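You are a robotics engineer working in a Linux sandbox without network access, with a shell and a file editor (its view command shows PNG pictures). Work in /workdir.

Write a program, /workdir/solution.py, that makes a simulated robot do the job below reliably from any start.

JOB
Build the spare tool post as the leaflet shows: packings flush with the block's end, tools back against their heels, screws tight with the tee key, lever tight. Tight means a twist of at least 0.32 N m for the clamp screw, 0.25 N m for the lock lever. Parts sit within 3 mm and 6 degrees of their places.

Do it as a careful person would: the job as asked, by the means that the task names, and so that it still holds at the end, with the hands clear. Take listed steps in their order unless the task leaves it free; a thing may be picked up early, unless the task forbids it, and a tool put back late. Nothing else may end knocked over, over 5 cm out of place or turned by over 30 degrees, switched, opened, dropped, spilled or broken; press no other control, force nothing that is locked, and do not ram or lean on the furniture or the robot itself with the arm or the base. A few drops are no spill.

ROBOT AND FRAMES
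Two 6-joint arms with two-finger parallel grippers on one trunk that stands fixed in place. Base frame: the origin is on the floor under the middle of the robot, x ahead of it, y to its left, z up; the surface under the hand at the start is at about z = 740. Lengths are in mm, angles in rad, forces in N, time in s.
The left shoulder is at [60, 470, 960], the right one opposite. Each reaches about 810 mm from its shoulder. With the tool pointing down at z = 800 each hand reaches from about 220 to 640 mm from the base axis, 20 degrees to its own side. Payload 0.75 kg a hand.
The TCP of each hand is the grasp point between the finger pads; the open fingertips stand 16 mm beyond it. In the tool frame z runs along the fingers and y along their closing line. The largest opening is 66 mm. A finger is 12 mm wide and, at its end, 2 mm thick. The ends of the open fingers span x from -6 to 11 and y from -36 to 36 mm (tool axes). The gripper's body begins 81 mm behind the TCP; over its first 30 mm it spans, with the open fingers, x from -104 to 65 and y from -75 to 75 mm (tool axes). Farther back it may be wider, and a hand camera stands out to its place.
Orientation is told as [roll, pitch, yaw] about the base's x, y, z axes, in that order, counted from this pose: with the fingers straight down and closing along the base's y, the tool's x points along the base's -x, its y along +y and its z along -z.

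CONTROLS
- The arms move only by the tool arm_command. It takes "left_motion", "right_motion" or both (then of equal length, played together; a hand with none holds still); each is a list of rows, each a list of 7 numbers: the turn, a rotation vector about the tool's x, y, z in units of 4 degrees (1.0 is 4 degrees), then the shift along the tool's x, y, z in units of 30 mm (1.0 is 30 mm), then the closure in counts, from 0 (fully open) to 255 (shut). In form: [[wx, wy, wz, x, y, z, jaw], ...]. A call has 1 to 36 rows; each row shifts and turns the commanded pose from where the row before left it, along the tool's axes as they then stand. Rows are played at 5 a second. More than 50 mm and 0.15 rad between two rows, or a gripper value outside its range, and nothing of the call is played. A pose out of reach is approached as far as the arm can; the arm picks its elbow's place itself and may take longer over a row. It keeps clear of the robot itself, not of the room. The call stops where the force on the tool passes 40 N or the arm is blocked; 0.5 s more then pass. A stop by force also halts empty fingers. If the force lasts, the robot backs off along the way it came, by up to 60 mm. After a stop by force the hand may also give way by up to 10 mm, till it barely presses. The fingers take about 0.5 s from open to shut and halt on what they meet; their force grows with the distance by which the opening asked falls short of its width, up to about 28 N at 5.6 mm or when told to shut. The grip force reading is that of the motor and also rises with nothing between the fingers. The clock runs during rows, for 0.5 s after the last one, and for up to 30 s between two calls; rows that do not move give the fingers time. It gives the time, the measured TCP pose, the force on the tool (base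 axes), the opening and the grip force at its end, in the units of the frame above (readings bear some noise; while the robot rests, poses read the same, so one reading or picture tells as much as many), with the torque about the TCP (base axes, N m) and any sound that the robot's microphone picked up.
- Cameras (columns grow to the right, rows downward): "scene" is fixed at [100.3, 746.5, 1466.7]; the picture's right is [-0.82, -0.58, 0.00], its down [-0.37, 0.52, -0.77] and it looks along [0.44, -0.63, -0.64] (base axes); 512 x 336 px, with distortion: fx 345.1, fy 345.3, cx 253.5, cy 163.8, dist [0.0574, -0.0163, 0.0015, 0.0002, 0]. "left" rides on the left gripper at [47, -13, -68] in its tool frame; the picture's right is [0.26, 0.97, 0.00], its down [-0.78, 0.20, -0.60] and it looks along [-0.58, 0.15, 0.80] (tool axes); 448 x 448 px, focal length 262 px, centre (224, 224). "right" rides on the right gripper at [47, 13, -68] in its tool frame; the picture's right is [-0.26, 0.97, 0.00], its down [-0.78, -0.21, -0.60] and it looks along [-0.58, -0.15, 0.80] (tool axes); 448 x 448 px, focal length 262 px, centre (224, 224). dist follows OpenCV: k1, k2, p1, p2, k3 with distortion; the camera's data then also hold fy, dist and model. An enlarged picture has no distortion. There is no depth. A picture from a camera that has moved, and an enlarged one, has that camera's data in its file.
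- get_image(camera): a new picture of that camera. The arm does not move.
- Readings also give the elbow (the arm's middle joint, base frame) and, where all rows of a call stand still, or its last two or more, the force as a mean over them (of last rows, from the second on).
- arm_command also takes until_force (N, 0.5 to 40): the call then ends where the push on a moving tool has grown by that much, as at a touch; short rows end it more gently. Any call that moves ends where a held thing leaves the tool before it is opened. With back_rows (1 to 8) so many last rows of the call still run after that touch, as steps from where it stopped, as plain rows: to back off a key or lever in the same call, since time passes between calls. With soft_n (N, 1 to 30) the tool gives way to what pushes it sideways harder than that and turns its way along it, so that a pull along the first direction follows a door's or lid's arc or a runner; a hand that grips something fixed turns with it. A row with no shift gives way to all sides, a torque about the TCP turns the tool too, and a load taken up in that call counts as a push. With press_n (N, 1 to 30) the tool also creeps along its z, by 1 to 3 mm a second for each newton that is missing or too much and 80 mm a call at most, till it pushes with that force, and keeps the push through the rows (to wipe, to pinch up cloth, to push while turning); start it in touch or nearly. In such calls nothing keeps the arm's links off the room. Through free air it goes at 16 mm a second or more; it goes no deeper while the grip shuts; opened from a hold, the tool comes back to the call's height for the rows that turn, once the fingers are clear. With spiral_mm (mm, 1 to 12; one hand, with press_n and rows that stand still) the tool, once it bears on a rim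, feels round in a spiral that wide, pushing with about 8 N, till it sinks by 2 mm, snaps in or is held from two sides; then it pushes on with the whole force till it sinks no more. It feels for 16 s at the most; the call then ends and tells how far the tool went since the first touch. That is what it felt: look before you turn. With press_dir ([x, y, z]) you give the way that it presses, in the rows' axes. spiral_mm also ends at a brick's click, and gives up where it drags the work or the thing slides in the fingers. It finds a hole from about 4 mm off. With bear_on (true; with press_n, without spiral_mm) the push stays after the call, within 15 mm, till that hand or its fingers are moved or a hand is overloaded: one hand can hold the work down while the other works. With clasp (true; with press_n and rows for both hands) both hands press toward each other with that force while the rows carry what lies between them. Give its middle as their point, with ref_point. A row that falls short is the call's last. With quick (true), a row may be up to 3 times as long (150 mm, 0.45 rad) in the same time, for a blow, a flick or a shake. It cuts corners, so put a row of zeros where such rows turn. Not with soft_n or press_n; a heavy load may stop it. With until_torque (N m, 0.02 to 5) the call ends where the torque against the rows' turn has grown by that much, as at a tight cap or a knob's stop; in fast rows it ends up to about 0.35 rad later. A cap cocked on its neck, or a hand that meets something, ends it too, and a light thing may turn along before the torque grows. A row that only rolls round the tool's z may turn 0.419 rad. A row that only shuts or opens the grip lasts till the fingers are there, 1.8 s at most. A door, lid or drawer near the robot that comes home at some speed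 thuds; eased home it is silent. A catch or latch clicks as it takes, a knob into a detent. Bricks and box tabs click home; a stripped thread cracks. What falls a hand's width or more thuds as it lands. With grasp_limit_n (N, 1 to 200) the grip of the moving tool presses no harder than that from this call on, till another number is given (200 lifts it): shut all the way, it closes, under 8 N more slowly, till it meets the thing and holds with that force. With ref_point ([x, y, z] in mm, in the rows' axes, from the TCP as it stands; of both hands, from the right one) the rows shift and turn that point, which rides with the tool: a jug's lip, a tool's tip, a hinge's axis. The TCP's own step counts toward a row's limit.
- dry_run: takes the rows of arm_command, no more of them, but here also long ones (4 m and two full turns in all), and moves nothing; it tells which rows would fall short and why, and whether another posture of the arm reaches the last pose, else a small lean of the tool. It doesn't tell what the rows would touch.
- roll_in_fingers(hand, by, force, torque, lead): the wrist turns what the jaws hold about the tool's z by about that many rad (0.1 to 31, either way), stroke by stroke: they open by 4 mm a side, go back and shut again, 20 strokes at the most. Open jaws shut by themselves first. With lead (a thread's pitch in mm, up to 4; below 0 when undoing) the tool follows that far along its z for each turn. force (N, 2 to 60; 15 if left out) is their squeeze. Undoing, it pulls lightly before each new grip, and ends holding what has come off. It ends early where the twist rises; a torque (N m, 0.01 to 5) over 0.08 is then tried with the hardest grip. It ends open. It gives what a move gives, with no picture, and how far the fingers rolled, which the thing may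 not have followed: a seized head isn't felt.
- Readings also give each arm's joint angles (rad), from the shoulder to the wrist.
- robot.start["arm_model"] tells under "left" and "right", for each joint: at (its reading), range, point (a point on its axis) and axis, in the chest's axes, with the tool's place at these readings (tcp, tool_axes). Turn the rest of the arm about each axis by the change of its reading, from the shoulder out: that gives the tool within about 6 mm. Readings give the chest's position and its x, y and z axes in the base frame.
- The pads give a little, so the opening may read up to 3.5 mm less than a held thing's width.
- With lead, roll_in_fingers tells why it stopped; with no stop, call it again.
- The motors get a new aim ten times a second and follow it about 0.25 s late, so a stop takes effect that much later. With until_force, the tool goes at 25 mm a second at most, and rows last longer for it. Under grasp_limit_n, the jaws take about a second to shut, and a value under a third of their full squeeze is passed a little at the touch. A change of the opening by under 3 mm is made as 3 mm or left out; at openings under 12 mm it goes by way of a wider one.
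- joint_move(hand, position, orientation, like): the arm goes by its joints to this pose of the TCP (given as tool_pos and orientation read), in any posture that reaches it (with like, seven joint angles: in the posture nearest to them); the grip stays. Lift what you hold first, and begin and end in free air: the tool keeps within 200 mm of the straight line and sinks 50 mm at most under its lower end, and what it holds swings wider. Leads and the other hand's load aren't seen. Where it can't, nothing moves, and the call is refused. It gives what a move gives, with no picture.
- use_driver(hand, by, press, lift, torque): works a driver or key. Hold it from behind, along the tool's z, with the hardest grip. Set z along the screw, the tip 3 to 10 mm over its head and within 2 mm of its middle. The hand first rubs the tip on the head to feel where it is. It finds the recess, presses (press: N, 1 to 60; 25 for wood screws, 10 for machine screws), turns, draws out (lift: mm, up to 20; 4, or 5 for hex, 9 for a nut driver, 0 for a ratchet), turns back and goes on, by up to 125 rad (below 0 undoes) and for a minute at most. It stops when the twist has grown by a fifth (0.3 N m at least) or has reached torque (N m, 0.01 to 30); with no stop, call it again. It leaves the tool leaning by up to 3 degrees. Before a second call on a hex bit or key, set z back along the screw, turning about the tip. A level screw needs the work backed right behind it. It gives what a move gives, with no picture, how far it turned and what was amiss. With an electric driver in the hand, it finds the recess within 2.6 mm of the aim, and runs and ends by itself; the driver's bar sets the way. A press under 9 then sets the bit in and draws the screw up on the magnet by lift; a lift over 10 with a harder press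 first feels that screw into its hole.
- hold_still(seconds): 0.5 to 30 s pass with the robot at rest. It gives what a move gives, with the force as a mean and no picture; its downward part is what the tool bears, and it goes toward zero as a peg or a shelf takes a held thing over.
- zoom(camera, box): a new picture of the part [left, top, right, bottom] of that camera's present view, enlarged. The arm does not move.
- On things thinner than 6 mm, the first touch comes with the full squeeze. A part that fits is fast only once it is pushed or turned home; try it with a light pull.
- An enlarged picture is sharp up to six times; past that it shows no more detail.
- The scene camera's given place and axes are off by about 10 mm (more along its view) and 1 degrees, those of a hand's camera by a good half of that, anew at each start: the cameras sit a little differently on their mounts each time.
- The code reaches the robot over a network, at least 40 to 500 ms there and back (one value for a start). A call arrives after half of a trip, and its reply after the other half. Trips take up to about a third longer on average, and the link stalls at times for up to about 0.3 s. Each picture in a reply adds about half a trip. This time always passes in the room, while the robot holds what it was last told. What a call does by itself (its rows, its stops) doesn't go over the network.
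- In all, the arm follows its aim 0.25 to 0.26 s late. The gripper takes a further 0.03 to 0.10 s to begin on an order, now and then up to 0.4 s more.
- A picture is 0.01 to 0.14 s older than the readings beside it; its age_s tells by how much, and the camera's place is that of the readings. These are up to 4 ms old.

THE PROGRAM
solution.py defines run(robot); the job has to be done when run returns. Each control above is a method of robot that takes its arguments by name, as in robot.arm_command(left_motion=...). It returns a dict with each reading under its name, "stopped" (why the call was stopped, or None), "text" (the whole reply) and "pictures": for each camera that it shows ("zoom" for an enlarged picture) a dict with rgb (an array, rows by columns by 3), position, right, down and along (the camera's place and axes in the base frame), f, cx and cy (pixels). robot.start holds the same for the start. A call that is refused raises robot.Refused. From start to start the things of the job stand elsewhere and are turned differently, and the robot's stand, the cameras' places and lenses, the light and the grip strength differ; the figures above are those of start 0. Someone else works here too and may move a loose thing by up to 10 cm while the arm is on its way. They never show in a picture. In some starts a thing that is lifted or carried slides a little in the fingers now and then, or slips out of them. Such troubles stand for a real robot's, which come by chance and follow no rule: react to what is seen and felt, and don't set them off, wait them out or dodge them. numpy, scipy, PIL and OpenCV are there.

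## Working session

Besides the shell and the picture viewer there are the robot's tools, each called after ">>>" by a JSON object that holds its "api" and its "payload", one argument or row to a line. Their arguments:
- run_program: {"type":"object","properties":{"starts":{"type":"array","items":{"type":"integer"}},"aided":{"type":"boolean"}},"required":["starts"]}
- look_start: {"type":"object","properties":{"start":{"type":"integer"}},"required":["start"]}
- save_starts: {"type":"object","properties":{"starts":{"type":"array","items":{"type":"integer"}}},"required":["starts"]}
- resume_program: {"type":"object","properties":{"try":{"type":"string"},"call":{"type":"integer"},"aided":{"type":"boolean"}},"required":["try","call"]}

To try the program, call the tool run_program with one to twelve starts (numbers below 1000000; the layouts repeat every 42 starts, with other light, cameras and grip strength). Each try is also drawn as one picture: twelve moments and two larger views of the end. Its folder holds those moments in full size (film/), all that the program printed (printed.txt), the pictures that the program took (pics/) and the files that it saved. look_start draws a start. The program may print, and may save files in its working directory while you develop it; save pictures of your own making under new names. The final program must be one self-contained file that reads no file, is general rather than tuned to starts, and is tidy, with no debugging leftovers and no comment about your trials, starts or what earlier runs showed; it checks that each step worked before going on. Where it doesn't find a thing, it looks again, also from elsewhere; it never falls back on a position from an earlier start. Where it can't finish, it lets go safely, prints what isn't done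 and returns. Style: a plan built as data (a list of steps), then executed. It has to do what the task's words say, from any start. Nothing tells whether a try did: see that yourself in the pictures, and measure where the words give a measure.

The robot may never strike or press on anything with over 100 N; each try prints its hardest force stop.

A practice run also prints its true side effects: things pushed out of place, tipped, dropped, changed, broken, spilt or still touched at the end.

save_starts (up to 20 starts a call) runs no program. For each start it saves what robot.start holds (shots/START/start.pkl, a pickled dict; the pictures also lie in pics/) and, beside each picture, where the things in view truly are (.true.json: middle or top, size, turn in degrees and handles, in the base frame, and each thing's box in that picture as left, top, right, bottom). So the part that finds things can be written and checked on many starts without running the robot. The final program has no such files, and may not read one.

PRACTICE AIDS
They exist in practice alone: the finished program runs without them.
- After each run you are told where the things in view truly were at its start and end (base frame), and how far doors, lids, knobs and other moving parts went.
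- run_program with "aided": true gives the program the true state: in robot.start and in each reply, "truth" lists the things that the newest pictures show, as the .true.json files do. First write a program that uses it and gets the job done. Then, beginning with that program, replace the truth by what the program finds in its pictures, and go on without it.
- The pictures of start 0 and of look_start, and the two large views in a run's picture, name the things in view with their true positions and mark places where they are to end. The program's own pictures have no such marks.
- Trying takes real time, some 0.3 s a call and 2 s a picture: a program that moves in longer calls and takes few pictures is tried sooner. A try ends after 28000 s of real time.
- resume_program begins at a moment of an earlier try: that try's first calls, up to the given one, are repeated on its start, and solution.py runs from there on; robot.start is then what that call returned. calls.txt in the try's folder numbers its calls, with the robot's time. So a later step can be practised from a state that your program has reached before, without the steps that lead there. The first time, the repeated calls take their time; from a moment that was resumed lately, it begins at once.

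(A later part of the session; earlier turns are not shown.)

```bash
cd /workdir && cat src/8_handle.py src/dev.py
```

```text
# ---------------------------------------------------------------- taking, gauging and putting

def check_hold(arm):
    thing = arm.held
    if not -4.5 < arm.opening - arm.width < 3:
        arm.held = None
        raise Trouble(f'the {thing.kind} is not in the fingers')


def take(cell, arm, thing, T, g):
    """Picks up a thing that lies at T with its grasp g."""
    G, width = (column[g] for column in grasps(thing.kind)[:2])
    cell.travel(arm, T @ G @ at(z=-LOOK), max(WIDE, width + SPARE))
    view = cell.aimed(cell.view(arm, apply(T, thing.shape.corners), 1.4), thing)
    start = view.slid(thing.shape, T, 4 * view.scale(T[:3, 3]), level=True)
    fit = refine(thing.shape, start, belief((0.7, 0.7, 3), (2, 2, 1)), [view], pivot=apply(start, thing.shape.middle))
    if fit.score < 0.3:
        raise Trouble(f'the {thing.kind} is not where it was')
    thing.pose = fit.pose
    arm.grip(width + SPARE)
    for back in (7, 0):
        arm.glide(thing.pose @ G @ at(z=-back), step=8)
        arm.settle(thing.pose @ G @ at(z=-back), sideways=1.2, height=1.0)
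    arm.grip(0)
    arm.held, arm.width, thing.in_hand, thing.mounted = thing, width, inv(G), False
    check_hold(arm)
    arm.glide(at(z=45) @ arm.pose, step=8, free=False)
    check_hold(arm)


def let_go(arm, back=LOOK):
    arm.held.pose, arm.held = arm.pose @ arm.held.in_hand, None
    T = arm.pose
    arm.queue(arm.aim(arm.q, 0))
    arm.grip(arm.width + SPARE)
    arm.glide(T @ at(z=-back), step=8, free=False)


def find_in_hand(arm, views):
    """Measures how the held thing sits between the fingers, where it may have turned or slid."""
    thing, best = arm.held, None
    check_hold(arm)
    for turn, slide in ((0, 0), (0, 5), (0.2, 0), (-0.2, 0), (0, 10), (0.4, 0), (-0.4, 0)):
        start = at(z=-slide) @ arm.pose @ about(TIP, ry(turn)) @ thing.in_hand
        prior = belief((2, 6, 2), (3, 1.5, 3), arm.pose)
        fit = refine(thing.shape, start, prior, views, (10, 7, 5, 3, 2, 1.3, 1), apply(arm.pose, TIP))
        best = fit if best is None or fit.score > best.score + 0.03 else best
        if best.score > 0.6:
            break
    if best.score < 0.25:
        raise Trouble(f'the {thing.kind} is not seen in the fingers')
    thing.pose, thing.in_hand = best.pose, inv(arm.pose) @ best.pose


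def set_down(cell, arm, T):
    thing = arm.held
    cell.travel(arm, at(z=30) @ T @ inv(thing.in_hand))
    find_in_hand(arm, [cell.aimed(cell.view(arm, apply(arm.pose @ thing.in_hand, thing.shape.corners), 1.5), thing)])
    for height in (6, -1):
        arm.glide(at(z=height) @ T @ inv(thing.in_hand), step=6, free=height > 0)
    let_go(arm)
    thing.pose = T


def fetch(cell, kind, goals):
    """Gets a thing into a hand so that it can go to one of its goals; returns the arm and the pose to go to."""
    thing = cell.locate(kind)
    for _ in range(4):
        arm, g, T, end = plan_transfer(cell, thing, stances := goals(thing))
        take(cell, arm, thing, T, g)
        if end in stances:
            return arm, end.choice(cell.arms.index(arm), g)
        set_down(cell, arm, end.choice(cell.arms.index(arm), g))
        if not cell.inspect(thing):
            break
    raise Trouble(f'the {kind} could not be taken the right way round')


def watch(cell, arm, points):
    """Brings the other hand's camera to where it sees these points, across this hand's line of sight."""
    other, centre, options = cell.other(arm), points.mean(0), []
    sight = unit((centre - (arm.pose @ arm.lens)[:3, 3])[:2])
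    blockers = [(gripper_shape(round(arm.opening)), arm.pose)] + [(t.shape, t.pose) for t in cell.things if t.mounted]
    poses = [other.looking(centre, distance, other.azimuth(centre) + swing * DEG, tilt * DEG, pixel=(0, -0.36))
             for distance, swing, tilt in itertools.product((230, 290), range(-75, 76, 15), (25, 40, 55))]
    for k, T in enumerate([other.pose] + poses):
        camera = T @ other.lens
        eye, (x, y, z) = camera[:3, 3], apply(inv(camera), centre)
        if other.leeway(T) > 0.03 and abs(x) < 0.3 * z and -0.55 * z < y < -0.2 * z and z < 300:
            hidden = np.any([shape.hides(apply(inv(U), eye), apply(inv(U), points)) for shape, U in blockers], 0).mean()
            ray = unit(centre - eye)
            cost = 3 * hidden + 1.5 * (unit(ray[:2]) @ sight) ** 2 + 2 * (ray[2] + 0.5) ** 2 + z / 500 - 0.3 * (k == 0)
            options.append((cost, k, T))
    for _, k, T in sorted(options):
        if k == 0 and other.jaw == 0:
            return
        if cell.apart(other, other.joints(T)) > 35 and room(gripper_shape(66), T, cell.obstacles()) > 20:
            cell.open_jaw(other, OPEN)
            way = cell.free_way(other, other.joints(T))
            if way and min(cell.apart(other, q) for q in way) > 15:
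                return other.follow(way)
    raise Trouble('the other hand finds no place to watch from')


def anchor(cell, views, base):
    """Corrects each view's camera so that the base is seen where it is known to be."""
    for view in views:
        prior = belief(0.3, 1.5)
        fit = refine(base.shape, base.pose, prior, [cell.aimed(view, base)], (8, 5, 3, 2, 1.3, 1), view.target)
        if fit.score > 0.3 and fit.points > 15:
            view.camera = base.pose @ inv(fit.pose) @ view.camera


def remeasure(cell, views, thing, guesses=()):
    """Fits a mounted thing anew, from its last pose and from the guesses; tells whether it was seen clearly."""
    views = [cell.aimed(view, thing) for view in views]
    fits = [refine(thing.shape, T, belief((0.7, 0.7, 3), (2, 2, 1.5)), views, (10, 7, 5, 3, 2, 1.3, 1),
                   apply(T, thing.shape.middle)) for T in (thing.pose, *guesses)]
    fit = max(fits, key=lambda f: f.score)
    if fit.score > 0.3:
        thing.pose = fit.pose
    return fit.score > 0.3


def gauge(cell, arm, thing, base, guesses=()):
    """Measures a thing against its base with both cameras."""
    held = thing is arm.held
    points = apply(arm.pose @ thing.in_hand if held else thing.pose, thing.shape.corners)
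    watch(cell, arm, points[::max(1, len(points) // 24)])
    points = np.concatenate([points, apply(cell.slide.pose, 36 * circle(8)), *[apply(T, thing.shape.corners) for T in guesses]])
    views = [cell.view(a, points, 1.1) for a in cell.arms]
    for view in views:
        view.target = points.mean(0)
    anchor(cell, views, cell.slide)
    if base is not cell.slide and remeasure(cell, views, base):
        anchor(cell, views, base)
    if held:
        return find_in_hand(arm, [cell.aimed(view, thing) for view in views])
    if not remeasure(cell, views, thing, guesses):
        raise Trouble(f'the {thing.kind} is not seen in its place')


def bring(arm, T, tip=(0, 0, 0), **tolerances):
    """Moves the held thing to a pose through free air, taking most care of its point tip."""
    goal = T @ inv(arm.held.in_hand)
    if arm.leeway(goal) < -0.08:
        raise Trouble(f'the {arm.held.kind} sits too askew in the fingers')
    if length(gap(goal, arm.pose) * [50, 50, 50, 1, 1, 1]) > 5:
        arm.glide(goal, step=8)
    arm.settle(goal, apply(arm.held.in_hand, tip), **tolerances)


def thread_on(cell, kind, base, place, hovers, symmetries=None):
    """Lowers a part over the stud onto its seat, lining it up at each of the hovering heights."""
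    seat = cell.slide.pose @ place
    arm, seat = fetch(cell, kind, lambda t: [Stance(cell, t, seat, [h * Z for h in hovers], symmetries)])
    thing = arm.held
    cell.travel(arm, at(z=hovers[0] + 6) @ seat @ inv(thing.in_hand))
    for hover, below in zip(hovers, [*hovers[1:], 0]):
        for attempt in range(5):
            gauge(cell, arm, thing, cell.slide)
            if base is not cell.slide:
                seat[:2, 3] = base.pose[:2, 3]
            off = gap(at(z=hover) @ seat, thing.pose)
            bring(arm, at(z=hover) @ seat)
            say('   hover', kind, hover, off[:3] / DEG, off[3:], 'left', gap(at(z=hover) @ seat, arm.pose @ thing.in_hand)[3:])
            if length(off[3:5]) > 3 or length(off[:3]) > 3 * DEG:
                continue
            arm.glide(at(z=hover - 12) @ seat @ inv(thing.in_hand), step=3, free=False)
            say('   entry', gap(at(z=hover - 12) @ seat, arm.pose @ thing.in_hand)[3:], arm.reply[arm.side + '_contact_force'])
            if (arm.pose @ thing.in_hand)[2, 3] < seat[2, 3] + hover - 7:
                break
            bring(arm, at(z=hover + 2) @ seat)
        else:
            raise Trouble(f'the {kind} does not go on')
        arm.glide(at(z=below + 2 * (below > 0)) @ seat @ inv(thing.in_hand), step=6, free=False)
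    gauge(cell, arm, thing, cell.slide)
    say('   seated', G(thing.pose, seat), arm.reply[arm.side + '_contact_force'])
    let_go(arm)
    thing.mounted, thing.pose = True, seat
    gauge(cell, arm, thing, cell.slide)
    say('   released', G(thing.pose, seat))
    return thing


def easiest(cell, thing, ways, opening, margin=2.0):
    """Of several ways, each a list of tool poses, the one that an arm takes most easily; and that arm."""
    points = cell.obstacles(thing)
    costs = [(strain(arm, np.array(way)).max(), a, k) for a, arm in enumerate(cell.arms) for k, way in enumerate(ways)]
    for cost, a, k in sorted(costs):
        if cost < np.inf and all(room(gripper_shape(opening), T, points) > margin for T in ways[k]):
            return cell.arms[a], k
    raise Trouble(f'no hand can get at the {thing.kind}')


def slide_in(cell, kind, place, short, lift):
    """Brings a packing or a tool into its slot from the side, so much short of its place."""
    block, side = cell.all('block')[0], np.sign(place[1, 3])
    ahead = 2 * (kind == 'tool' and side > 0)

    def seat(x=0, y=0, z=0):
        return block.pose @ at(x - short, y * side, z) @ place

    arm, _ = fetch(cell, kind, lambda t: [Stance(cell, t, seat(ahead, 0, lift), [26 * side * Y])])
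    thing = arm.held
    cell.travel(arm, seat(ahead, 28, lift + 3) @ inv(thing.in_hand))
    for _ in range(6):
        gauge(cell, arm, thing, block)
        off = gap(seat(ahead, 17, lift), thing.pose)
        say('   beside', kind, off[:3] / DEG, off[3:])
        bring(arm, seat(ahead, 17, lift), height=0.7)
        if length(off[:3]) < 1.5 * DEG and abs(off[5]) < 2:
            arm.glide(seat(ahead, 1, lift) @ inv(thing.in_hand), step=3, free=False)
            gauge(cell, arm, thing, block)
            say('   inside', G(thing.pose, seat(ahead, 1, lift)))
            if length(gap(seat(ahead, 1, lift), thing.pose)[3:]) < 4:
                break
            bring(arm, seat(ahead, 20, lift))
    else:
        raise Trouble(f'the {kind} does not go into its slot')
    bring(arm, seat(0, 0.3, lift / 2))
    arm.glide(seat(0, 0.3, -0.7) @ inv(thing.in_hand), step=2, free=False)
    let_go(arm)
    thing.mounted = True
    gauge(cell, arm, thing, block)
    say('   released', G(thing.pose, seat()), tr(kind, thing.middle), tr('block', block.middle))
    return thing


def push_flush(cell, packing, place):
    """Pushes a packing on with one fingertip until the other one meets the block's end."""
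    block = cell.all('block')[0]
    for _ in range(4):
        short = apply(inv(block.pose @ place), packing.pose[:3, 3])[0]
        if short < 0.8:
            return
        ways = [[block.pose @ at(-26 - back, -15, 12.4) @ tool_axes(0, tilt * DEG) @ at(2.1, 0, -16)
                 for back in (short + 12, short + 4, 3)] for tilt in range(35, 70, 5)]
        arm, k = easiest(cell, packing, ways, 14)
        cell.travel(arm, ways[k][0], 14)
        gauge(cell, arm, packing, block)
        arm.glide(ways[k][1], step=5)
        arm.settle(ways[k][1], height=0.6)
        arm.glide(at(4) @ ways[k][2], step=2.5, free=False)
        arm.glide(at(-20, 0, 15) @ ways[k][2], free=False)
        gauge(cell, arm, packing, block, [block.pose @ place @ at(x) for x in np.arange(0, short, 4)])
        say('   pushed', G(packing.pose, block.pose @ place), tr('packing', packing.middle), tr('block', block.middle))
    raise Trouble('the packing does not end flush with the block')


def push_to_heel(cell, tool, packing):
    """Takes a tool by the last of its shank and slides it back against its packing's heel."""
    block = cell.all('block')[0]
    for _ in range(4):
        short = apply(inv(packing.pose), tool.pose[:3, 3])[0] - 16
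        if short < 0.8:
            return
        holds = [at(32, 0, 8) @ tool_axes(np.pi, tilt * DEG) @ at(2.1, 0, -16) for tilt in range(35, 70, 5)]
        arm, k = easiest(cell, tool, [[tool.pose @ at(x) @ H for x in (12, 0, -short)] for H in holds], 18, 1.0)
        cell.travel(arm, tool.pose @ at(12) @ holds[k], 20)
        gauge(cell, arm, tool, block)
        arm.glide(tool.pose @ holds[k], step=4)
        arm.settle(tool.pose @ holds[k])
        arm.grip(8)
        goal = pose(arm.pose, arm.pose[:3, 3] - (short + 0.2) * tool.pose[:3, 0])
        arm.glide(goal, step=2, free=False)
        say('   slid', short, G(arm.pose, goal), arm.opening)
        arm.grip(20)
        arm.glide(at(-20, 0, 15) @ arm.pose, free=False)
        gauge(cell, arm, tool, block, [tool.pose @ at(-short * k) for k in (0.5, 1)])
        gauge(cell, arm, packing, block)
        say('   pushed', G(tool.pose, packing.pose @ at(16, 0, 5)), tr('tool', tool.middle), tr('packing', packing.middle))
    raise Trouble('the tool does not meet its heel')

import pickle,time,sys,os,traceback
np.set_printoptions(precision=2,suppress=True,linewidth=200)
class Dev: pass
D=Dev();D.views=[];D.tag='';D.calls=0;D.truth={};D.moves=[];D.t0=time.time();D.clock=0
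class Spy:
    Refused=None
    def __init__(s,r): s.r=r;s.start=r.start;s.Refused=r.Refused
    def __getattr__(s,n):
        f=getattr(s.r,n)
        def g(**k):
            D.calls+=1;r=f(**k);D.last=r;D.clock=r.get('clock',D.clock)
            if r.get('stopped'): say('   !!',n,r['stopped'])
            if 'sound' in r.get('text','').lower() or 'heard' in r.get('text','').lower(): say('   SOUND',[l for l in r['text'].split('\n') if 'sound' in l.lower() or 'heard' in l.lower()])
            return r
        return g
_view=Arm.view
def _v(self,*a,**k):
    v=_view(self,*a,**k);v.log=dict(png=cv2.imencode('.png',v.rgb)[1],f=v.f,c=v.centre+.5,camera=v.camera.copy(),tag=D.tag,call=D.calls,side=self.side,q=self.q.copy(),pose=self.pose,opening=self.opening,truth=D.last.get('truth'),fits=[],lens=self.lens.copy());D.views.append(v.log);return v
Arm.view=_v
_refine=refine
def kind_of(sh): return next((k for k,v in SHAPES.items() if v is sh),None)
def refine(shape,start,prior,views,*a,**k):
    f=_refine(shape,start,prior,views,*a,**k)
    for v in views:
        if hasattr(v,'log'): v.log['fits'].append((kind_of(shape),f.pose,f.score,f.points,start,v.camera.copy()))
    return f
def P(T): return f"[{T[0,3]:.1f} {T[1,3]:.1f} {T[2,3]:.1f} | "+' '.join(f'{a:.1f}' for a in Rotation.from_matrix(T[:3,:3]).as_euler('xyz',degrees=True))+']'
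def G(A,B): g=gap(A,B);return f"(rot {g[:3]/DEG} mm {g[3:]})"
D.out=None
def say(*a):
    if D.out is None: D.out=open('log.txt','w')
    print(f'{D.calls:4d} {D.clock:5.0f}s',*a,file=D.out,flush=True)
def dump():
    pickle.dump(D.views,open('log.pkl','wb'));pickle.dump(D.moves,open('moves.pkl','wb'));say('real',round(time.time()-D.t0),'cpu',round(time.process_time()))
def state_of(c):
    T=c.things;ix=lambda t:None if t is None else T.index(t)
    return dict(things=[dict(t.__dict__) for t in T],arms=[{**{k:v for k,v in a.__dict__.items() if k not in('robot','reply','held')},'held':ix(a.held)} for a in c.arms],extra={k:v for k,v in c.__dict__.items() if k not in('robot','arms','slide','things','sightings','watch')})
def keep(c,name):
    pickle.dump(dict(state_of(c),call=D.calls),open(f'state_{name}.pkl','wb'));say('== kept',name)
def restore(robot,s):
    c=Cell.__new__(Cell);c.robot=robot;c.things=[Thing(**t) for t in s['things']];c.slide=c.things[0];c.sightings=[];c.arms=[];c.__dict__.update(s['extra'])
    for a in s['arms']:
        A=Arm.__new__(Arm);A.__dict__.update(a);A.robot=robot;A.rows=[];A.held=None if a['held'] is None else c.things[a['held']];c.arms.append(A)
    D.calls=s['call'];return c
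def run(robot):
    robot=Spy(robot)
    try: experiment(robot)
    except Exception: say(traceback.format_exc())
    dump()

_follow=Arm.follow
def _f(self,path,*a,**k):
    q0=self.q.copy();lead=self.lead.copy();band=self.band.copy()
    try: _follow(self,path,*a,**k)
    finally: D.moves.append(dict(side=self.side,tag=D.tag,call=D.calls,q0=q0,path=np.array(path),q=self.q.copy(),lead=lead,band=band,cmd=inverse(self.side,self.command),W=np.r_[self.reply[self.side+'_ft_torque'],self.reply[self.side+'_contact_force']]))
Arm.follow=_f

def traced(name,info=None):
    f=globals()[name]
    def g(*a,**k):
        old=D.tag;D.tag=name
        try: r=f(*a,**k)
        finally: D.tag=old
        if info: say(' ',name,info(r,*a))
        return r
    globals()[name]=g
traced('take',lambda r,c,a,t,T,g:f"{t.kind} {a.side} moved {G(t.pose,T)} opening {a.opening} of {a.width} tilt {180-lean(a.pose)/DEG:.0f} score {D.views[-1]['fits'][-1][2]:.2f}")
traced('set_down',lambda r,c,a,T:P(T));traced('gauge',lambda r,c,a,t,*b:[[(f[0],round(f[2],2),f[3]) for f in v['fits']] for v in D.views[-2:]])
_insp=Cell.inspect
def _i(s,t):
    old=D.tag;D.tag='inspect';p=t.pose;r=_insp(s,t);D.tag=old;say('  inspect',t.kind,r,P(t.pose),G(t.pose,p));return r
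Cell.inspect=_i
def resume(robot,run,name):
    s=pickle.load(open(f'/workdir/runs/{run}/state_{name}.pkl','rb'))
    old='fitted' in s['things'][0]
    if old: s['things'][0]['mounted']=s['things'][0].pop('fitted')
    c=restore(robot,s)
    if old:
        c.things+=[Thing(k,T) for k,T in pickle.load(open(f'/workdir/tmp/found{run.split("start")[1]}.pkl','rb'))]
        c.table=c.slide.pose[:3,3]+np.array([(x,y,-53.6) for x in range(-200,300,12) for y in range(-590,550,12)])
    for a in c.arms: a.reply=robot.start
    return c
def shots(c,arm,pt,r,tag):
    D.tag=tag
    return [c.view(a,pt+r*np.r_[np.eye(3),-np.eye(3)],1.0) for a in (arm,c.other(arm))]
def tr(name,near,r=14):
    T=[t for v in D.views[-2:] for t in (v['truth'] or []) if name in t['name'] and length(np.subtract(t['centre'][:2],near[:2]))<r and t['centre'][2]>795]
    return (T[-1]['centre'],T[-1]['yaw'],T[-1]['tilt']) if T else None
def FT(a): return a.reply[a.side+'_contact_force'],a.reply[a.side+'_ft_torque']
```

>>> {"api": "resume_program", "payload": {
  "try": "029_start0",
  "call": 421,
  "aided": true
}}

```text
start 0: the program ran to its end; ended at 1133 s after 65 calls; force stops 0; side effects: tp screw1 is still touched; picture: runs/030_start0/film.png
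truly, at the start (base frame, mm): bronze pivot sleeve middle [442.0, 23.0, 764.0], turned 88.0 degrees; seating ring middle [723.0, 318.0, 744.0], turned 32.0 degrees; slotted tool block middle [529.0, 233.0, 761.0], turned 90.0 degrees; heeled packing middle [431.0, 447.0, 748.0], turned -113.0 degrees; green lathe tool middle [679.0, 426.0, 746.0], turned -100.0 degrees; heeled packing middle [402.0, 303.0, 748.0], turned 177.0 degrees; green lathe tool middle [540.0, 388.0, 746.0], turned -107.0 degrees; tall post collar middle [542.0, -382.0, 754.0], turned 34.0 degrees; brass thrust washer middle [659.0, -107.0, 762.0], turned -126.0 degrees; clamp screw middle [412.0, -49.0, 745.0], turned -64.0 degrees; clamp screw middle [546.0, -171.0, 745.0], turned -115.0 degrees; clamp screw middle [367.0, -268.0, 745.0], turned 87.0 degrees; clamp screw middle [370.0, -354.0, 745.0], turned 96.0 degrees; lock lever middle [650.0, -264.0, 751.0], turned -16.0 degrees; screw block middle [450.0, -280.0, 751.0], turned -90.0 degrees; washer peg middle [659.0, -107.0, 752.0], turned -126.0 degrees
truly, at the end (base frame, mm): bronze pivot sleeve middle [560.0, 30.0, 818.0], turned 115.0 degrees; seating ring middle [560.0, 30.0, 798.0], turned -90.0 degrees; slotted tool block middle [561.0, 30.0, 824.0], turned 86.0 degrees; heeled packing middle [573.0, 8.0, 822.0], turned 87.0 degrees; green lathe tool middle [557.0, 8.0, 824.0], turned 87.0 degrees; heeled packing middle [549.0, 52.0, 821.0], turned -93.0 degrees; green lathe tool middle [566.0, 51.0, 823.0], turned -93.0 degrees; tall post collar middle [542.0, -382.0, 754.0], turned 34.0 degrees; clamp screw middle [412.0, -49.0, 745.0], turned -64.0 degrees; clamp screw middle [577.0, 50.0, 849.0], turned -34.0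 degrees; clamp screw middle [370.0, -354.0, 745.0], turned 96.0 degrees; lock lever middle [650.0, -264.0, 751.0], turned -16.0 degrees; screw block middle [450.0, -280.0, 751.0], turned -90.0 degrees; tool post leaflet middle [870.0, -11.0, 873.0], turned -92.0 degrees; red tee key middle [690.0, -361.0, 799.0], turned -66.0 degrees; key block middle [690.0, -361.0, 757.0], turned -66.0 degrees
```

```bash
cd /workdir && ./L | cut -c1-220; cat src/3_parts.py src/6_cell.py
```

```text
/workdir/runs/030_start0
 425 957s inspect screw True [550.2 -181.3 742.2 | 0.1 82.1 126.6] (rot [0.76 0.55 1.45] mm [ 0.51 2.24 -1.7 ])
 433 980s take screw right moved (rot [0.07 0.05 0.8 ] mm [0.01 0.32 1.11]) opening 12.2 of 13 tilt 20 score 0.55
 439 996s set_down [367.6 22.2 743.6 | -70.3 68.9 78.5]
 444 1009s inspect screw True [369.4 24.4 743.2 | -0.2 82.0 150.3] (rot [-16.7 10.69 3.16] mm [ 1.78 2.15 -0.47])
 452 1026s take screw left moved (rot [0.06 0.11 0.21] mm [0.17 0.14 0.54]) opening 12.0 of 13 tilt 14 score 0.61
 456 1040s over [ 0.99 1.42 -0. ] [ 1.12 2.42 -17.64]
 459 1044s over [-1.73 0.02 -0.18] [ 0.33 -0.72 1.55]
 468 1060s in (rot [-0.12 0.13 -0.51] mm [-0.02 -0.4 -7.07])
 470 1065s == kept in0
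 470 1065s strokes left 30 140 [0.61 0.86 0.93 0.29 0.85 2.28]
 475 1088s after (rot [-0.39 -0.39 -0.1 ] mm [-1.37 -0.39 -0.03])
 478 1093s ran 2 8.7 6.96 ([575.0, 50.0, 851.0], 159.0, 0) ([560.0, 30.0, 823.0], 88.0, 0)
 479 1097s strokes left 35 140 [0.6 0.81 1.05 0.38 0.71 2.18]
 486 1132s !! arm_command stopped in row 29 (left hand): the held thing left the tool; the commanded pose is now the measured one
 486 1132s Traceback (most recent call last):
 File "solution.py", line 1693, in run
 try: experiment(robot)
 File "solution.py", line 1740, in experiment
 run_down(c,s,h);keep(c,f'down{k}')
 File "solution.py", line 1636, in run_down
 arm.send()
 File "solution.py", line 810, in send
 raise Trouble(f'the {self.side} arm was stopped: {self.reply["stopped"]}')
<run_path>.Trouble: the left arm was stopped: stopped in row 29 (left hand): the held thing left the tool; the commanded pose is now the measured one

 486 1132s real 354 cpu 13

# ---------------------------------------------------------------- the things of the job

STUD_TOP = 96.7
SLIDE_HEIGHT = 53.6
PIN = np.array([-19.0, 0, 0])
PACKING_PLACES = [rz(turn) @ at(-13, 21.3, 9.7) for turn in (0, np.pi)]
ON_PACKING = at(16, 0, 5)
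SCREW_HOLES = [np.array([x, y, 42.0]) for x in (14.1, -14.1) for y in (21.3, -21.3)]


def slide_shape():
    s = Shape().box((-36, -108, -25), (36, 42, 0)).box((-29, -116.3, -46.1), (29, 47.4, -25))
    s.box((-62.2, -130.4, -SLIDE_HEIGHT), (62.2, 62.2, -46.1))
    s.rod((0, 0, 0), (0, 0, STUD_TOP - 0.8), 4.76, rims=[0]).rim((0, 0, STUD_TOP), 4)
    s.rod(PIN, PIN + 14 * Z, 3, rims=[0]).rim(PIN + 15 * Z, 2.3)
    s.rod((0, -118.8, -13), (0, -130.8, -13), 17).rod((0, -130.8, -13), (0, -140, -13), 24.4)
    for x, y in itertools.product((-50.3, 50.3), (50.4, -118.8)):
        s.rod((x, y, -46.1), (x, y, -40.6), 6.2)
    return s.hull(list(itertools.product((-22, 22), (-140, -166), (-35, 9))))


def block_shape():
    s = Shape().box((-26, -28, 0), (26, 28, 9.7)).box((-26, -28, 31.3), (26, 28, 42))
    s.box((-26, -14.5, 9.7), (26, 14.5, 31.3), edges='xz').rim((0, 0, 42), 10.3)
    for hole in SCREW_HOLES:
        s.rim(hole, 4.7)
    return s


def tool_shape():
    s = Shape().box((-48, -6, 0), (-17.5, 6, 12), 'green').box((-17.5, -6, 0), (35.4, 6, 12), edges='x')
    s.line((35.4, 6, 12), (48, 5.8, 12), (35.4, -3, 12))
    return s.hull([(35.4, y, z) for y in (-4, 6) for z in (0, 12)] + [(48, 5.8, 12)])


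def lever_shape():
    s = Shape().rod((0, 0, 0), (0, 0, 27.6), 15).rim((0, 0, 18.2), 15).rim((0, 0, 0), 6.5)
    s.hull(np.concatenate([15 * circle(16) + 27.6 * Z, 10.5 * circle(16) + 30.9 * Z])).rim(30.9 * Z, 10.5)
    return s.rod((10, 0, 21.5), (66.8, 0, 41), 4.4, rims=[])


def screw_block_shape():
    s = Shape().box((-85, -22, 0), (85, 22, 22), 'wood')
    for x in (-66, -22, 22, 66):
        s.rim((x, 0, 22), 4.5)
    return s


SHAPES = {
    'slide': slide_shape(),
    'sleeve': Shape().rod((0, 0, 0), (0, 0, 48), 9, 'bronze').rim(48 * Z, 6.24),
    'ring': Shape().rod((0, 0, 0), (0, 0, 8), 27).rim(8 * Z, 10.3).rim(PIN + 8 * Z, 4.9),
    'block': block_shape(),
    'packing': Shape().box((-39, -6, 0), (39, 6, 5), 'brass').box((-39, -6, 5), (-32, 6, 17), 'brass'),
    'tool': tool_shape(),
    'screw': Shape().rod(22 * Z, 30 * Z, 6.5, 'dark').rod((0, 0, 0), 22 * Z, 3.7, 'dark', [0]).rim(30 * Z, 3.5),
    'collar': Shape().rod((0, 0, 0), (0, 0, 28), 12).rim(28 * Z, 6.4),
    'washer': Shape().rod((0, 0, 0), (0, 0, 5), 14, 'brass').rim(5 * Z, 6.4),
    'lever': lever_shape(),
    'key': Shape().box((-36, -7, 93), (36, 7, 106), 'red').rod((0, 0, 0), 93 * Z, 3.2, rims=[]),
    'key block': Shape().box((-32, -32, 0), (32, 32, 34), 'wood').rim(34 * Z, 4.5),
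    'peg': Shape().box((-22, -22, 0), (22, 22, 11.7), 'wood').rod(11.7 * Z, 20 * Z, 8, 'wood', rims=[]),
    'screw block': screw_block_shape(),
    'rest': (Shape().box((-42, -22, 0), (42, -12.4, 14)).box((-42, 12.4, 0), (42, 22, 14))
             .box((-42, -12.4, 0), (42, 12.4, 5.4))),
    'leaflet': (Shape().box((-96, -210, 0), (96, 210, 3))
                .hull([(x + d, y, z) for x, z in ((-96, 0), (-10, 265)) for y in (-210, 210) for d in (0, 8)])),
}


def resting(kind, turn, raised=0.0):
    """A way to lie on the table, with the shape's middle over the origin."""
    corners = apply(turn, SHAPES[kind].corners)
    return at(*-apply(turn, SHAPES[kind].middle)[:2], raised - corners[:, 2].min()) @ turn


UPRIGHT, QUARTER = np.eye(4), np.pi / 2
LIES = {kind: [resting(kind, *way) for way in ways] for kind, ways in {
    'leaflet': [[UPRIGHT]], 'screw block': [[UPRIGHT]], 'key block': [[UPRIGHT]], 'peg': [[UPRIGHT]],
    'block': [[UPRIGHT]], 'rest': [[UPRIGHT]], 'ring': [[UPRIGHT]],
    'key': [[UPRIGHT, 6], [rx(QUARTER + 2 * DEG)]],
    'tool': [[UPRIGHT]],
    'lever': [[ry(9 * DEG) @ rx(QUARTER)], [ry(9 * DEG) @ rx(-QUARTER)], [UPRIGHT]],
    'packing': [[UPRIGHT], [rx(QUARTER)], [rx(-QUARTER)], [UPRIGHT, 7], [ry(0.3)], [ry(-0.3)]],
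    'sleeve': [[UPRIGHT], [ry(QUARTER)]],
    'collar': [[UPRIGHT], [ry(QUARTER)]],
    'washer': [[UPRIGHT, 20], [UPRIGHT]],
    'screw': [[ry(83 * DEG)], [UPRIGHT, 6]],
}.items()}
COUNTS = {'packing': 2, 'tool': 2, 'screw': 4}
WEIGHTS = {'block': 5.7, 'lever': 1.7, 'ring': 1.2, 'tool': 1.0}


# ---------------------------------------------------------------- the gripper, in its tool frame

TIP = np.array([2.9, 0, 16.0])
FINGER = [[(8, 0, 16), (-2.1, 0, 16), (7.5, 2.2, 16), (-2.1, 2.2, 16),
           (17, 4.9, -30), (-18.5, 4.5, -30), (17, 21.8, -30), (-18.5, 21.8, -30)],
          [(17, 4.9, -30), (-18.5, 4.5, -30), (17, 21.8, -30), (-18.5, 21.8, -30)]
          + list(itertools.product((29, -25), (6, 24), (-45, -55)))
          + list(itertools.product((17, -22), (6, 26), [-81]))]
FINGER_EDGES = [[(16.53, 4.95, -30), (7.98, 0, 16), (-2.11, 0, 16), (-23.67, 5.88, -45)],
                [(7.51, 2.18, 16), (16.96, 21.79, -30)],
                [(8.27, 4.95, -35), (1.26, 1.98, -1.43), (-13.58, 5.88, -45)]]
BODY = [((-28, -75, -116), (28, 75, -81)), ((-30, -30, -215), (30, 30, -116)),
        ((-104, -28, -175), (-28, 28, -98)), ((28, -27, -92), (66, 27, -62))]
HAND_BALLS = np.array([(-45, 0, -135, 75), (0, 45, -100, 45), (0, -45, -100, 45), (40, 0, -77, 40),
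                       (0, 0, -50, 55), (0, 0, -5, 40)])
OPEN = 66.0


def both_fingers(corners, opening):
    return [(np.array(corners) + opening / 2 * Y) * [1, side, 1] for side in (-1, 1)]


@functools.lru_cache(None)
def finger_shape(opening):
    s = Shape()
    for piece in FINGER:
        for corners in both_fingers(piece, opening):
            s.hull(corners)
    return s


@functools.lru_cache(None)
def gripper_shape(opening):
    s = Shape()
    s.solids += finger_shape(opening).solids
    for low, high in BODY:
        s.box(low, high)
    return s


def finger_outline(opening):
    s = Shape()
    for edge in FINGER_EDGES:
        for corners in both_fingers(edge, opening):
            s.line(*corners)
    return s


def tool_axes(azimuth, tilt=0.0, roll=0.0):
    """The fingers point down, then tilt so that they point toward the azimuth; the camera is behind them."""
    return rz(azimuth) @ ry(np.pi - tilt) @ rz(roll)


# ---------------------------------------------------------------- the work cell

SURVEY_SPOTS = [(-160, 420), (0, 430), (150, 380), (130, 170), (-10, 220), (-160, 220), (-150, 30)]


@dataclass(eq=False)
class Thing:
    kind: str
    pose: np.ndarray
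    mounted: bool = False
    in_hand: np.ndarray = field(default_factory=lambda: np.eye(4))

    @property
    def shape(self):
        return SHAPES[self.kind]

    @property
    def middle(self):
        return apply(self.pose, self.shape.middle)


class Cell:
    """The two arms, and what is known of the things round them."""

    def __init__(self, robot):
        self.robot = robot
        self.arms = [Arm(robot, side) for side in SIDES]
        self.slide, self.table, self.things, self.sightings = None, None, [], []

    def other(self, arm):
        return self.arms[arm is self.arms[0]]

    def standing(self, *but):
        """All the things that are in no hand."""
        return [t for t in self.things if t not in but and all(t is not arm.held for arm in self.arms)]

    def obstacles(self, *but):
        return np.concatenate([apply(t.pose, t.shape.skin[0]) for t in self.standing(*but)] + [np.zeros((1, 3))])

    def view(self, arm, points=None, margin=1.25):
        view, other = arm.view(points, margin), self.other(arm)
        view.hands = view.blockers + [(gripper_shape(round(other.opening)), other.pose)]
        return self.aimed(view, None)

    def aimed(self, view, thing):
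        """The view, with whatever is mounted or held as blockers of the sight on this thing."""
        view.blockers = view.hands + [(t.shape, t.pose) for t in self.standing(thing) if t.mounted]
        view.blockers += [(a.held.shape, a.pose @ a.held.in_hand) for a in self.arms if a.held not in (None, thing)]
        return view

    # ---- moving about

    def home(self, arm):
        return pose(tool_axes(0.15 * SIDES[arm.side]), shoulder(arm.side) + [300, 50 * SIDES[arm.side], 60])

    def apart(self, arm, q):
        """The gap between the hands and forearms, with this arm at the joint angles q."""
        mine, theirs = arm.balls(q), self.other(arm).balls(self.other(arm).q)
        return (length(mine[:, None, :3] - theirs[:, :3]) - mine[:, 3:] - theirs[:, 3]).min()

    def free_way(self, arm, goal):
        """Joint readings from here to the goal, over whatever stands in between; None if there are none."""
        points, opening = self.obstacles(), max(arm.opening, OPEN * (1 - arm.jaw / 255))

        def gap_at(q):
            T = arm.true_pose(q)
            load = room(arm.held.shape, T @ arm.held.in_hand, points) if arm.held else np.inf
            return min(load, room(gripper_shape(round(opening)), T, points))

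        first, last = (gap_at(q) - 2 for q in (arm.q, goal))
        for wanted, rise in itertools.product((22, 12, 6), (0, 40, 80, 130, 190, 260)):
            floor = min(forward(arm.side, q)[2, 3] for q in (arm.q, goal))
            tops = [q - np.eye(6)[1] * max(0, floor + rise - forward(arm.side, q)[2, 3]) / abs(leverage(arm.side, q)[1])
                    for q in (arm.q, goal)]
            way = joint_line(arm.side, arm.q, *tops, goal)
            if all(gap_at(q) > min(wanted, first + 2 * k, last + 2 * (len(way) - 1 - k)) for k, q in enumerate(way)):
                return way

    def open_jaw(self, arm, opening):
        """Sets an empty hand's opening for its next move, after drawing back to where there is room for it."""
        points = self.obstacles()
        back = next((b for b in range(0, 80, 20) if room(gripper_shape(round(opening)), arm.pose @ at(z=-b), points) > 8), 80)
        if back:
            arm.glide(arm.pose @ at(z=-back), step=10)
        arm.set_jaw(opening)

    def travel(self, arm, T, opening=OPEN):
        """Goes to a pose through free air; the other arm makes room if it has to."""
        if not arm.held:
            self.open_jaw(arm, opening)
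        way, other = self.free_way(arm, arm.joints(T)), self.other(arm)
        if way is None:
            raise Trouble(f'the {arm.side} arm has no free way')
        if min(self.apart(arm, q) for q in way) < 20 and length(gap(other.pose, self.home(other))[3:]) > 30:
            self.travel(other, self.home(other))
        arm.follow(way)

    # ---- calibration

    def find_fingers(self, arm):
        """Measures where the camera sits from the fingers in its pictures."""
        arm.wake(pose(tool_axes(0.2 * SIDES[arm.side], 0.9), shoulder(arm.side) + [370, 110 * SIDES[arm.side], 140]))
        for _ in range(3):
            view = arm.view()
            view.camera, view.blockers, outline = arm.lens, [], finger_outline(arm.opening)
            starts = [view.slid(outline, at(*arm.lens[:3, 2] * depth), 40) for depth in range(-12, 13, 4)]
            fit = max((refine(outline, T, belief(0.5, 5), [view], pivot=arm.lens[:3, 3]) for T in starts),
                      key=lambda f: f.score)
            if fit.score > 0.45:
                arm.lens = inv(fit.pose) @ arm.lens
                return
            arm.glide(arm.pose @ ry(-0.25))
        raise Trouble(f'the {arm.side} camera does not show its fingers')

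    def find_slide(self, arm):
        """Looks for the green plate of the slide and returns the picture's best fit."""
        for x, y in ((480, 0), (480, 130), (480, -130), (600, 0), (380, 0)):
            T = arm.looking(np.array([x, y, TABLE]), 370, arm.azimuth((x, y)) / 2, 0.15)
            if arm.leeway(T) < 0:
                continue
            self.travel(arm, T)
            view, shape, fits = arm.view(), SHAPES['slide'], []
            for dx, dy in itertools.product((-70, 70), (-80, 20, 120)):
                start = view.slid(shape, at(x + dx, y + dy, TABLE + SLIDE_HEIGHT), 60, level=True)
                start = view.slid(shape, start, 16, level=True)
                fits.append(refine(shape, start, belief(4, 20), [view]))
            fit = max(fits, key=lambda f: f.score * min(f.points, 100))
            if fit.score > 0.55 and fit.points > 60:
                return view, fit
        raise Trouble('the slide is not found')

    def note_slide(self, view, fit):
        """Adds a sighting of the slide, and solves for its place and the errors of both arms."""
        spread = np.linalg.inv(fit.information + belief(20, 100)) + np.linalg.inv(belief(0.05, 0.25))
        weight = np.linalg.cholesky(np.linalg.inv(spread)).T
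        self.sightings.append((view.arm, view.q, view.arm.lens @ inv(view.camera) @ fit.pose, weight))
        spreads = np.array([1.5 * DEG] * 6 + [0.3 * DEG] * 2 + [0.25 * DEG] * 3 + [1.0] * 3)

        def residuals(x):
            errors = dict(zip(self.arms, x[4:].reshape(2, -1) * spreads))
            slide = at(x[0], x[1], TABLE + SLIDE_HEIGHT + x[2]) @ rz(x[3] * DEG)
            seen = [w @ gap(arm.true_pose(q, errors[arm]) @ T, slide) for arm, q, T, w in self.sightings]
            return np.concatenate(seen + [[x[2] / 0.3, x[3] / 10], x[4:]])

        x = np.concatenate([fit.pose[:2, 3], [0, 0]] + [arm.errors / spreads for arm in self.arms])
        x = least_squares(residuals, x, loss='soft_l1', f_scale=2.0, max_nfev=12).x
        for arm, errors in zip(self.arms, x[4:].reshape(2, -1) * spreads):
            arm.errors = errors
        if self.slide is None:
            self.slide = Thing('slide', np.eye(4), mounted=True)
            self.things.append(self.slide)
        self.slide.pose = at(x[0], x[1], TABLE + SLIDE_HEIGHT + x[2]) @ rz(x[3] * DEG)

    def calibrate(self, arm):
        self.note_slide(*self.find_slide(arm))
        shape, centre = self.slide.shape, apply(self.slide.pose, (0, -20, 15))
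        for swing, tilt, roll, distance in ((0, 10, 0, 270), (-35, 15, 0, 260), (0, 0, -50, 270), (0, 0, 50, 270),
                                            (40, 15, 0, 260), (25, 35, 0, 230), (0, 45, 0, 300), (-25, 35, 0, 230),
                                            (0, 20, 0, 210)):
            poses = [arm.looking(centre, distance, arm.azimuth(centre) + swing * DEG, (tilt + more) * DEG, roll * DEG)
                     for more in (0, 10, 20)]
            poses = [T for T in poses if arm.leeway(T) > 0.05 and T[2, 3] > TABLE + 150]
            if poses:
                self.travel(arm, poses[0])
                view = self.aimed(self.view(arm, apply(self.slide.pose, shape.corners), 1.1), self.slide)
                start = view.slid(shape, self.slide.pose, 40)
                fit = refine(shape, start, belief(2, 8), [view])
                if fit.score > 0.5:
                    self.note_slide(view, fit)
        if sum(sighting[0] is arm for sighting in self.sightings) < 4:
            raise Trouble(f'the {arm.side} arm could not be calibrated')
        self.travel(arm, self.home(arm))

    # ---- finding things

    def look_from_above(self, arm, spot, distance, swing=0.0, pixel=(0, -0.42)):
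        """Brings the camera over a spot, as steeply as the arm and the things round it allow."""
        for farther, tilt in itertools.product((0, 50, 100), range(0, 70, 10)):
            T = arm.looking(spot, distance + farther, arm.azimuth(spot) + swing, tilt * DEG, pixel=pixel)
            if arm.leeway(T) > 0.05 and room(gripper_shape(66), T, self.obstacles()) > 20:
                self.travel(arm, T)
                return True
        return False

    def survey(self, shift=(0, 0), swing=0.0):
        """Pictures the whole table and finds all the loose things anew."""
        stud, views = self.slide.pose[:3, 3], []
        for arm in self.arms:
            for x, y in np.add(SURVEY_SPOTS, shift):
                if self.look_from_above(arm, stud + [x, -y * SIDES[arm.side], -SLIDE_HEIGHT], 310, swing):
                    views.append(self.view(arm))
            self.travel(arm, self.home(arm))
        chart = Chart(views, stud[:2] + [-260, -620], stud[:2] + [450, 620])
        self.table = chart.places[cv2.erode(chart.table, np.ones((31, 31)), borderValue=0) > 0][::40]
        self.things = [t for t in self.things if t.mounted]
        for kind in LIES:
            for _ in range(COUNTS.get(kind, 1) - len(self.all(kind))):
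                if (T := chart.pick_out(kind)) is not None:
                    self.things.append(Thing(kind, T))

    def all(self, kind):
        return [t for t in self.things if t.kind == kind]

    def inspect(self, thing):
        """Looks closely from two sides; tells whether the thing is still there, and corrects its pose."""
        centre, reach = thing.middle, thing.shape.radius + 14
        arm, views = min(self.arms, key=lambda a: length(centre - shoulder(a.side))), []
        for swing in (-0.6, 0.6, 0):
            if len(views) < 2 and self.look_from_above(arm, centre, 150 + 1.3 * reach, swing):
                views.append(self.view(arm, centre + reach * circle(8), 1.0))
        chart = Chart(views, centre[:2] - reach - 10, centre[:2] + reach + 10)
        for t in self.all(thing.kind):
            if t is not thing:
                chart.strike(t.shape, t.pose)
        T = chart.pick_out(thing.kind) if views else None
        if T is not None and length(apply(T, thing.shape.middle) - centre) < 22:
            thing.pose = T
            return True
        return False

    def locate(self, kind):
        """A loose thing of this kind, freshly looked at."""
        for shift, swing in (((0, 0), 0.0), ((40, -50), 0.5), ((-20, 50), -0.5), (None, None)):
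            loose = [t for t in self.all(kind) if not t.mounted]
            for thing in sorted(loose, key=lambda t: -t.middle[2] + length(t.middle - self.slide.middle) / 100):
                if self.inspect(thing):
                    return thing
                break
            if shift:
                self.survey(shift, swing)
        raise Trouble(f'no {kind} is found')


def room(shape, T, points, floor=True):
    """The gap that a shape at T leaves to the table and to the points."""
    corners = apply(T, shape.corners)
    near = ((points > corners.min(0) - 25) & (points < corners.max(0) + 25)).all(1)
    return shape.distance(apply(inv(T), points[near])).min(initial=min(25, corners[:, 2].min() - TABLE) if floor else 25)


def joint_line(side, *corners):
    """Joint angles on straight lines between the corners, in steps that make a row."""
    way = []
    for a, b in zip(corners, corners[1:]):
        speed = jacobian(side, (a + b) / 2) @ (b - a)
        n = int(np.ceil(max(length(speed[3:]) / 28, length(speed[:3]) / 0.11, abs(b - a).max() / 0.13)))
        way += [a + (b - a) * k / n for k in range(1, n + 1)]
    return way or [corners[-1]]
```

```bash
cd /workdir && tail -25 runs/030_start0/calls.txt | cut -c1-250; cat runs/030_start0/printed.txt | tail -20; cat src/7_grasp.py; cat tmp/s.py
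```

```text
462 1051.0 s arm_command
463 1052.9 s arm_command
464 1054.8 s arm_command
465 1057.4 s arm_command
466 1059.8 s arm_command
467 1060.2 s zoom
468 1060.7 s zoom
469 1062.8 s arm_command
470 1065.1 s arm_command
471 1071.9 s arm_command
472 1074.3 s arm_command
473 1076.2 s arm_command
474 1085.2 s arm_command
475 1088.3 s arm_command
476 1093.4 s arm_command
477 1093.7 s zoom
478 1094.3 s zoom
479 1097.1 s arm_command
480 1099.9 s arm_command
481 1102.3 s arm_command
482 1104.2 s arm_command
483 1106.0 s arm_command
484 1114.9 s arm_command
485 1123.8 s arm_command
486 1132.5 s arm_command


# ---------------------------------------------------------------- grasps, and how to get a thing from here to there

def turns(n):
    return [rz(2 * np.pi * k / n) for k in range(n)]


def flipped(poses, height):
    return poses + [T @ at(z=height) @ rx(np.pi) for T in poses]


SYMMETRIES = {'sleeve': flipped(turns(24), 48), 'ring': flipped(turns(1), 8), 'collar': flipped(turns(24), 28),
              'washer': flipped(turns(24), 5), 'screw': turns(36), 'key': turns(2), 'block': turns(2)}

# Where a kind of thing may be pinched: the pose of the pinch (closing along its y), its width, and its cost.
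PINCHES = {
    'sleeve': [(at(z=34), 18, 0)],
    'ring': [(T @ at(z=z), 54, z - 5) for T in turns(24)[:12] for z in (5, 7)],
    'block': [(at(z=36), 56, 0.3), (rz(QUARTER) @ at(z=32), 52, 0)],
    'packing': [(at(-35, 0, z), 12, 0) for z in (7, 10)] + [(at(x, 0, z), 12, z - 3) for x in (0, 33) for z in (3, 4, 5, 5.5, 6)]
               + [(at(-35.5, 0, 12.5) @ rz(QUARTER), 7, 2)],
    'tool': [(at(x, 0, z), 12, abs(x) / 60) for x, z in ((-40, 9), (-40, 10.5), (0, 7), (30, 7))],
    'screw': [(at(z=26), 13, 0)],
    'collar': [(at(z=19), 24, 0)],
    'washer': [(at(z=z), 28, z - 2.5) for z in (2.5, 3.5, 4.5)],
    'lever': [(T @ at(z=z), 30, 0) for T in turns(24)[:12] for z in (10, 20)],
    'key': [(at(z=99), 14, 0)],
}
SPARE, WIDE, LOOK = 10.0, 42.0, 45.0


@functools.lru_cache(None)
def grasps(kind):
    """Tool poses in the thing's frame, with their widths and costs."""
    skin, found = SHAPES[kind].skin[0], []
    for (pinch, width, cost), flip, k in itertools.product(PINCHES[kind], turns(2), range(48)):
        G = pinch @ flip @ ry(k * np.pi / 24) @ at(z=2) @ at(*-TIP)
        if G[2, 2] < 0.2 and all(gripper_shape(width + 2).distance(apply(inv(G @ at(z=-back)), skin[::2])).min() > 0
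                                 for back in (0, 20)):
            found.append((G, width, cost))
    return [np.array(column) for column in zip(*found)]


def strain(arm, poses):
    """How awkward tool poses are for an arm, which is least exact when stretched; infinite where it cannot take them."""
    q = inverse(arm.side, poses.reshape(-1, 4, 4)).reshape(*poses.shape[:-2], 6) - arm.errors[:6]
    cost = (0.3 / (abs(leeway(q)) + 0.1)) ** 2 + (1.3 / (q[..., 2] + 0.01)) ** 4
    return np.where((leeway(q) > 0.03) & (poses[..., 2, 2] < -0.3), cost, np.inf)


class Stance:
    """All the ways to hold a thing at one pose, by arm, symmetry and grasp, each with its cost."""

    def __init__(self, cell, thing, T, way=((0, 0, 45),), symmetries=None):
        self.cell, self.thing, self.way = cell, thing, way
        G, self.widths, costs = grasps(thing.kind)
        self.places = T @ np.array(symmetries or SYMMETRIES.get(thing.kind, turns(1)))
        self.tools = self.places[:, None] @ G
        lowest = (self.tools[..., 2, :3] @ gripper_shape(20).corners.T).min(2) + self.tools[..., 2, 3]
        above = lowest - min(TABLE, apply(T, thing.shape.corners)[:, 2].min()) > 0.7
        self.costs = np.full((2, *above.shape), np.inf)
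        for cost, arm in zip(self.costs, cell.arms):
            tools = self.tools[above]
            moved = [tools, tools @ at(z=-LOOK)] + [at(*offset) @ tools for offset in way]
            cost[above] = strain(arm, np.array(moved)).max(0) + (costs + 0 * above)[above] / 2
        self.checked = set()

    def check(self, a, g):
        """Charges the best way with this arm and grasp for its closeness to other things, if that is not done yet."""
        s = self.costs[a, :, g].argmin()
        if (a, s, g) in self.checked:
            return True
        self.checked.add((a, s, g))
        T, points = self.tools[s, g], self.cell.obstacles(self.thing)
        loose = min(OPEN, self.widths[g] + SPARE)
        poses = [(loose, T @ at(z=-back)) for back in (0, 15, 30)] + [(max(loose, WIDE), T @ at(z=-LOOK))]
        poses += [(self.widths[g], at(*np.multiply(k, offset)) @ T) for offset in self.way for k in (0.5, 1)]
        free = min(room(gripper_shape(round(opening)), U, points, floor=False) for opening, U in poses)
        self.costs[a, s, g] += 6 / (free + 0.5) if free > 0.8 else np.inf
        return False

    def choice(self, a, g):
        return self.places[self.costs[a, :, g].argmin()]


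def resting_places(cell, thing):
    """Stances at which a thing may be set down and taken anew."""
    corners = apply(LIES[thing.kind][0], thing.shape.corners)
    free = KDTree(cell.obstacles(thing)[:, :2]).query(cell.table[:, :2])[0] - length(corners[:, :2]).max()
    reach = np.array([length(cell.table - shoulder(side)) for side in SIDES])
    spots = {(cost + 5 * np.maximum(60 - free, 0) + 1000 * (free < 12)).argmin()
             for cost in (*abs(reach - 420), reach.max(0))}
    lies = [T for T in LIES[thing.kind] if lean(T) < 0.1 and apply(T, thing.shape.corners)[:, 2].min() < 0.1]
    lie = (lies or LIES[thing.kind])[0]
    return [Stance(cell, thing, at(*cell.table[k]) @ T @ lie)
            for k in spots for T in turns(1 if is_round(thing.kind) and lies else 12)]


def plan_transfer(cell, thing, goals):
    """The first leg of the cheapest way to one of the goals: arm, grasp, the pose to take and the stance to reach."""
    start = Stance(cell, thing, thing.pose)
    for stops in ([], None):
        stances = goals + (resting_places(cell, thing) if stops is None else [])
        best = np.array([stance.costs.min(1) for stance in stances])
        while True:
            to_go = [np.where(np.arange(len(stances)) < len(goals), 0, np.inf)]
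            for _ in range(2):
                holding = (best + to_go[-1][:, None, None]).min(0)
                to_go.append(np.where(to_go[0] == 0, 0, (best + holding).min((1, 2)) + 8))
            here, chain, total = start, [], None
            for remaining in to_go[::-1]:
                sums = here.costs.min(1) + best + remaining[:, None, None]
                k, a, g = np.unravel_index(sums.argmin(), sums.shape)
                total = sums[k, a, g] if total is None else total
                chain.append((here, stances[k], a, g))
                here = stances[k]
                if k < len(goals):
                    break
            if total > (12 if stops == [] else 1e6):
                break
            if all([stance.check(a, g) for *ends, a, g in chain for stance in ends]):
                _, end, a, g = chain[0]
                return cell.arms[a], g, start.choice(a, g), end
            for _, stance, *_ in chain:
                best[stances.index(stance)] = stance.costs.min(1)
    raise Trouble(f'there is no way to take the {thing.kind} to its place')
# usage: s.py run tag|calls... : montage of views with their last fits per kind
exec(open('/workdir/tmp/g.py').read())
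import os
run=sys.argv[1];L=load(run+'*');sel=[]
for a in sys.argv[2:]:
    if a.isdigit(): sel+=[l for l in L if l['call']==int(a)]
    elif '-' in a and a[0].isdigit(): x,y=map(int,a.split('-'));sel+=[l for l in L if x<=l['call']<=y]
    else: sel+=[l for l in L if l['tag']==a]
ims=[];sc=float(os.environ.get('S',1))
for l in sel:
    last={}
    for f in l['fits']: last[f[0]]=f
    v=mk(l);items=[(SHAPES[k],v.camera@inv(f[5])@f[1]) for k,f in last.items() if k]
    ims.append(draw(v,[] if os.environ.get('N') else items,sc,float(os.environ.get('GM',.7))))
mont(ims,min(len(ims),int(os.environ.get('C',3))),'tmp/m.png',[f"{l['call']} {l['side']} {l['tag']}" for l in sel])
```

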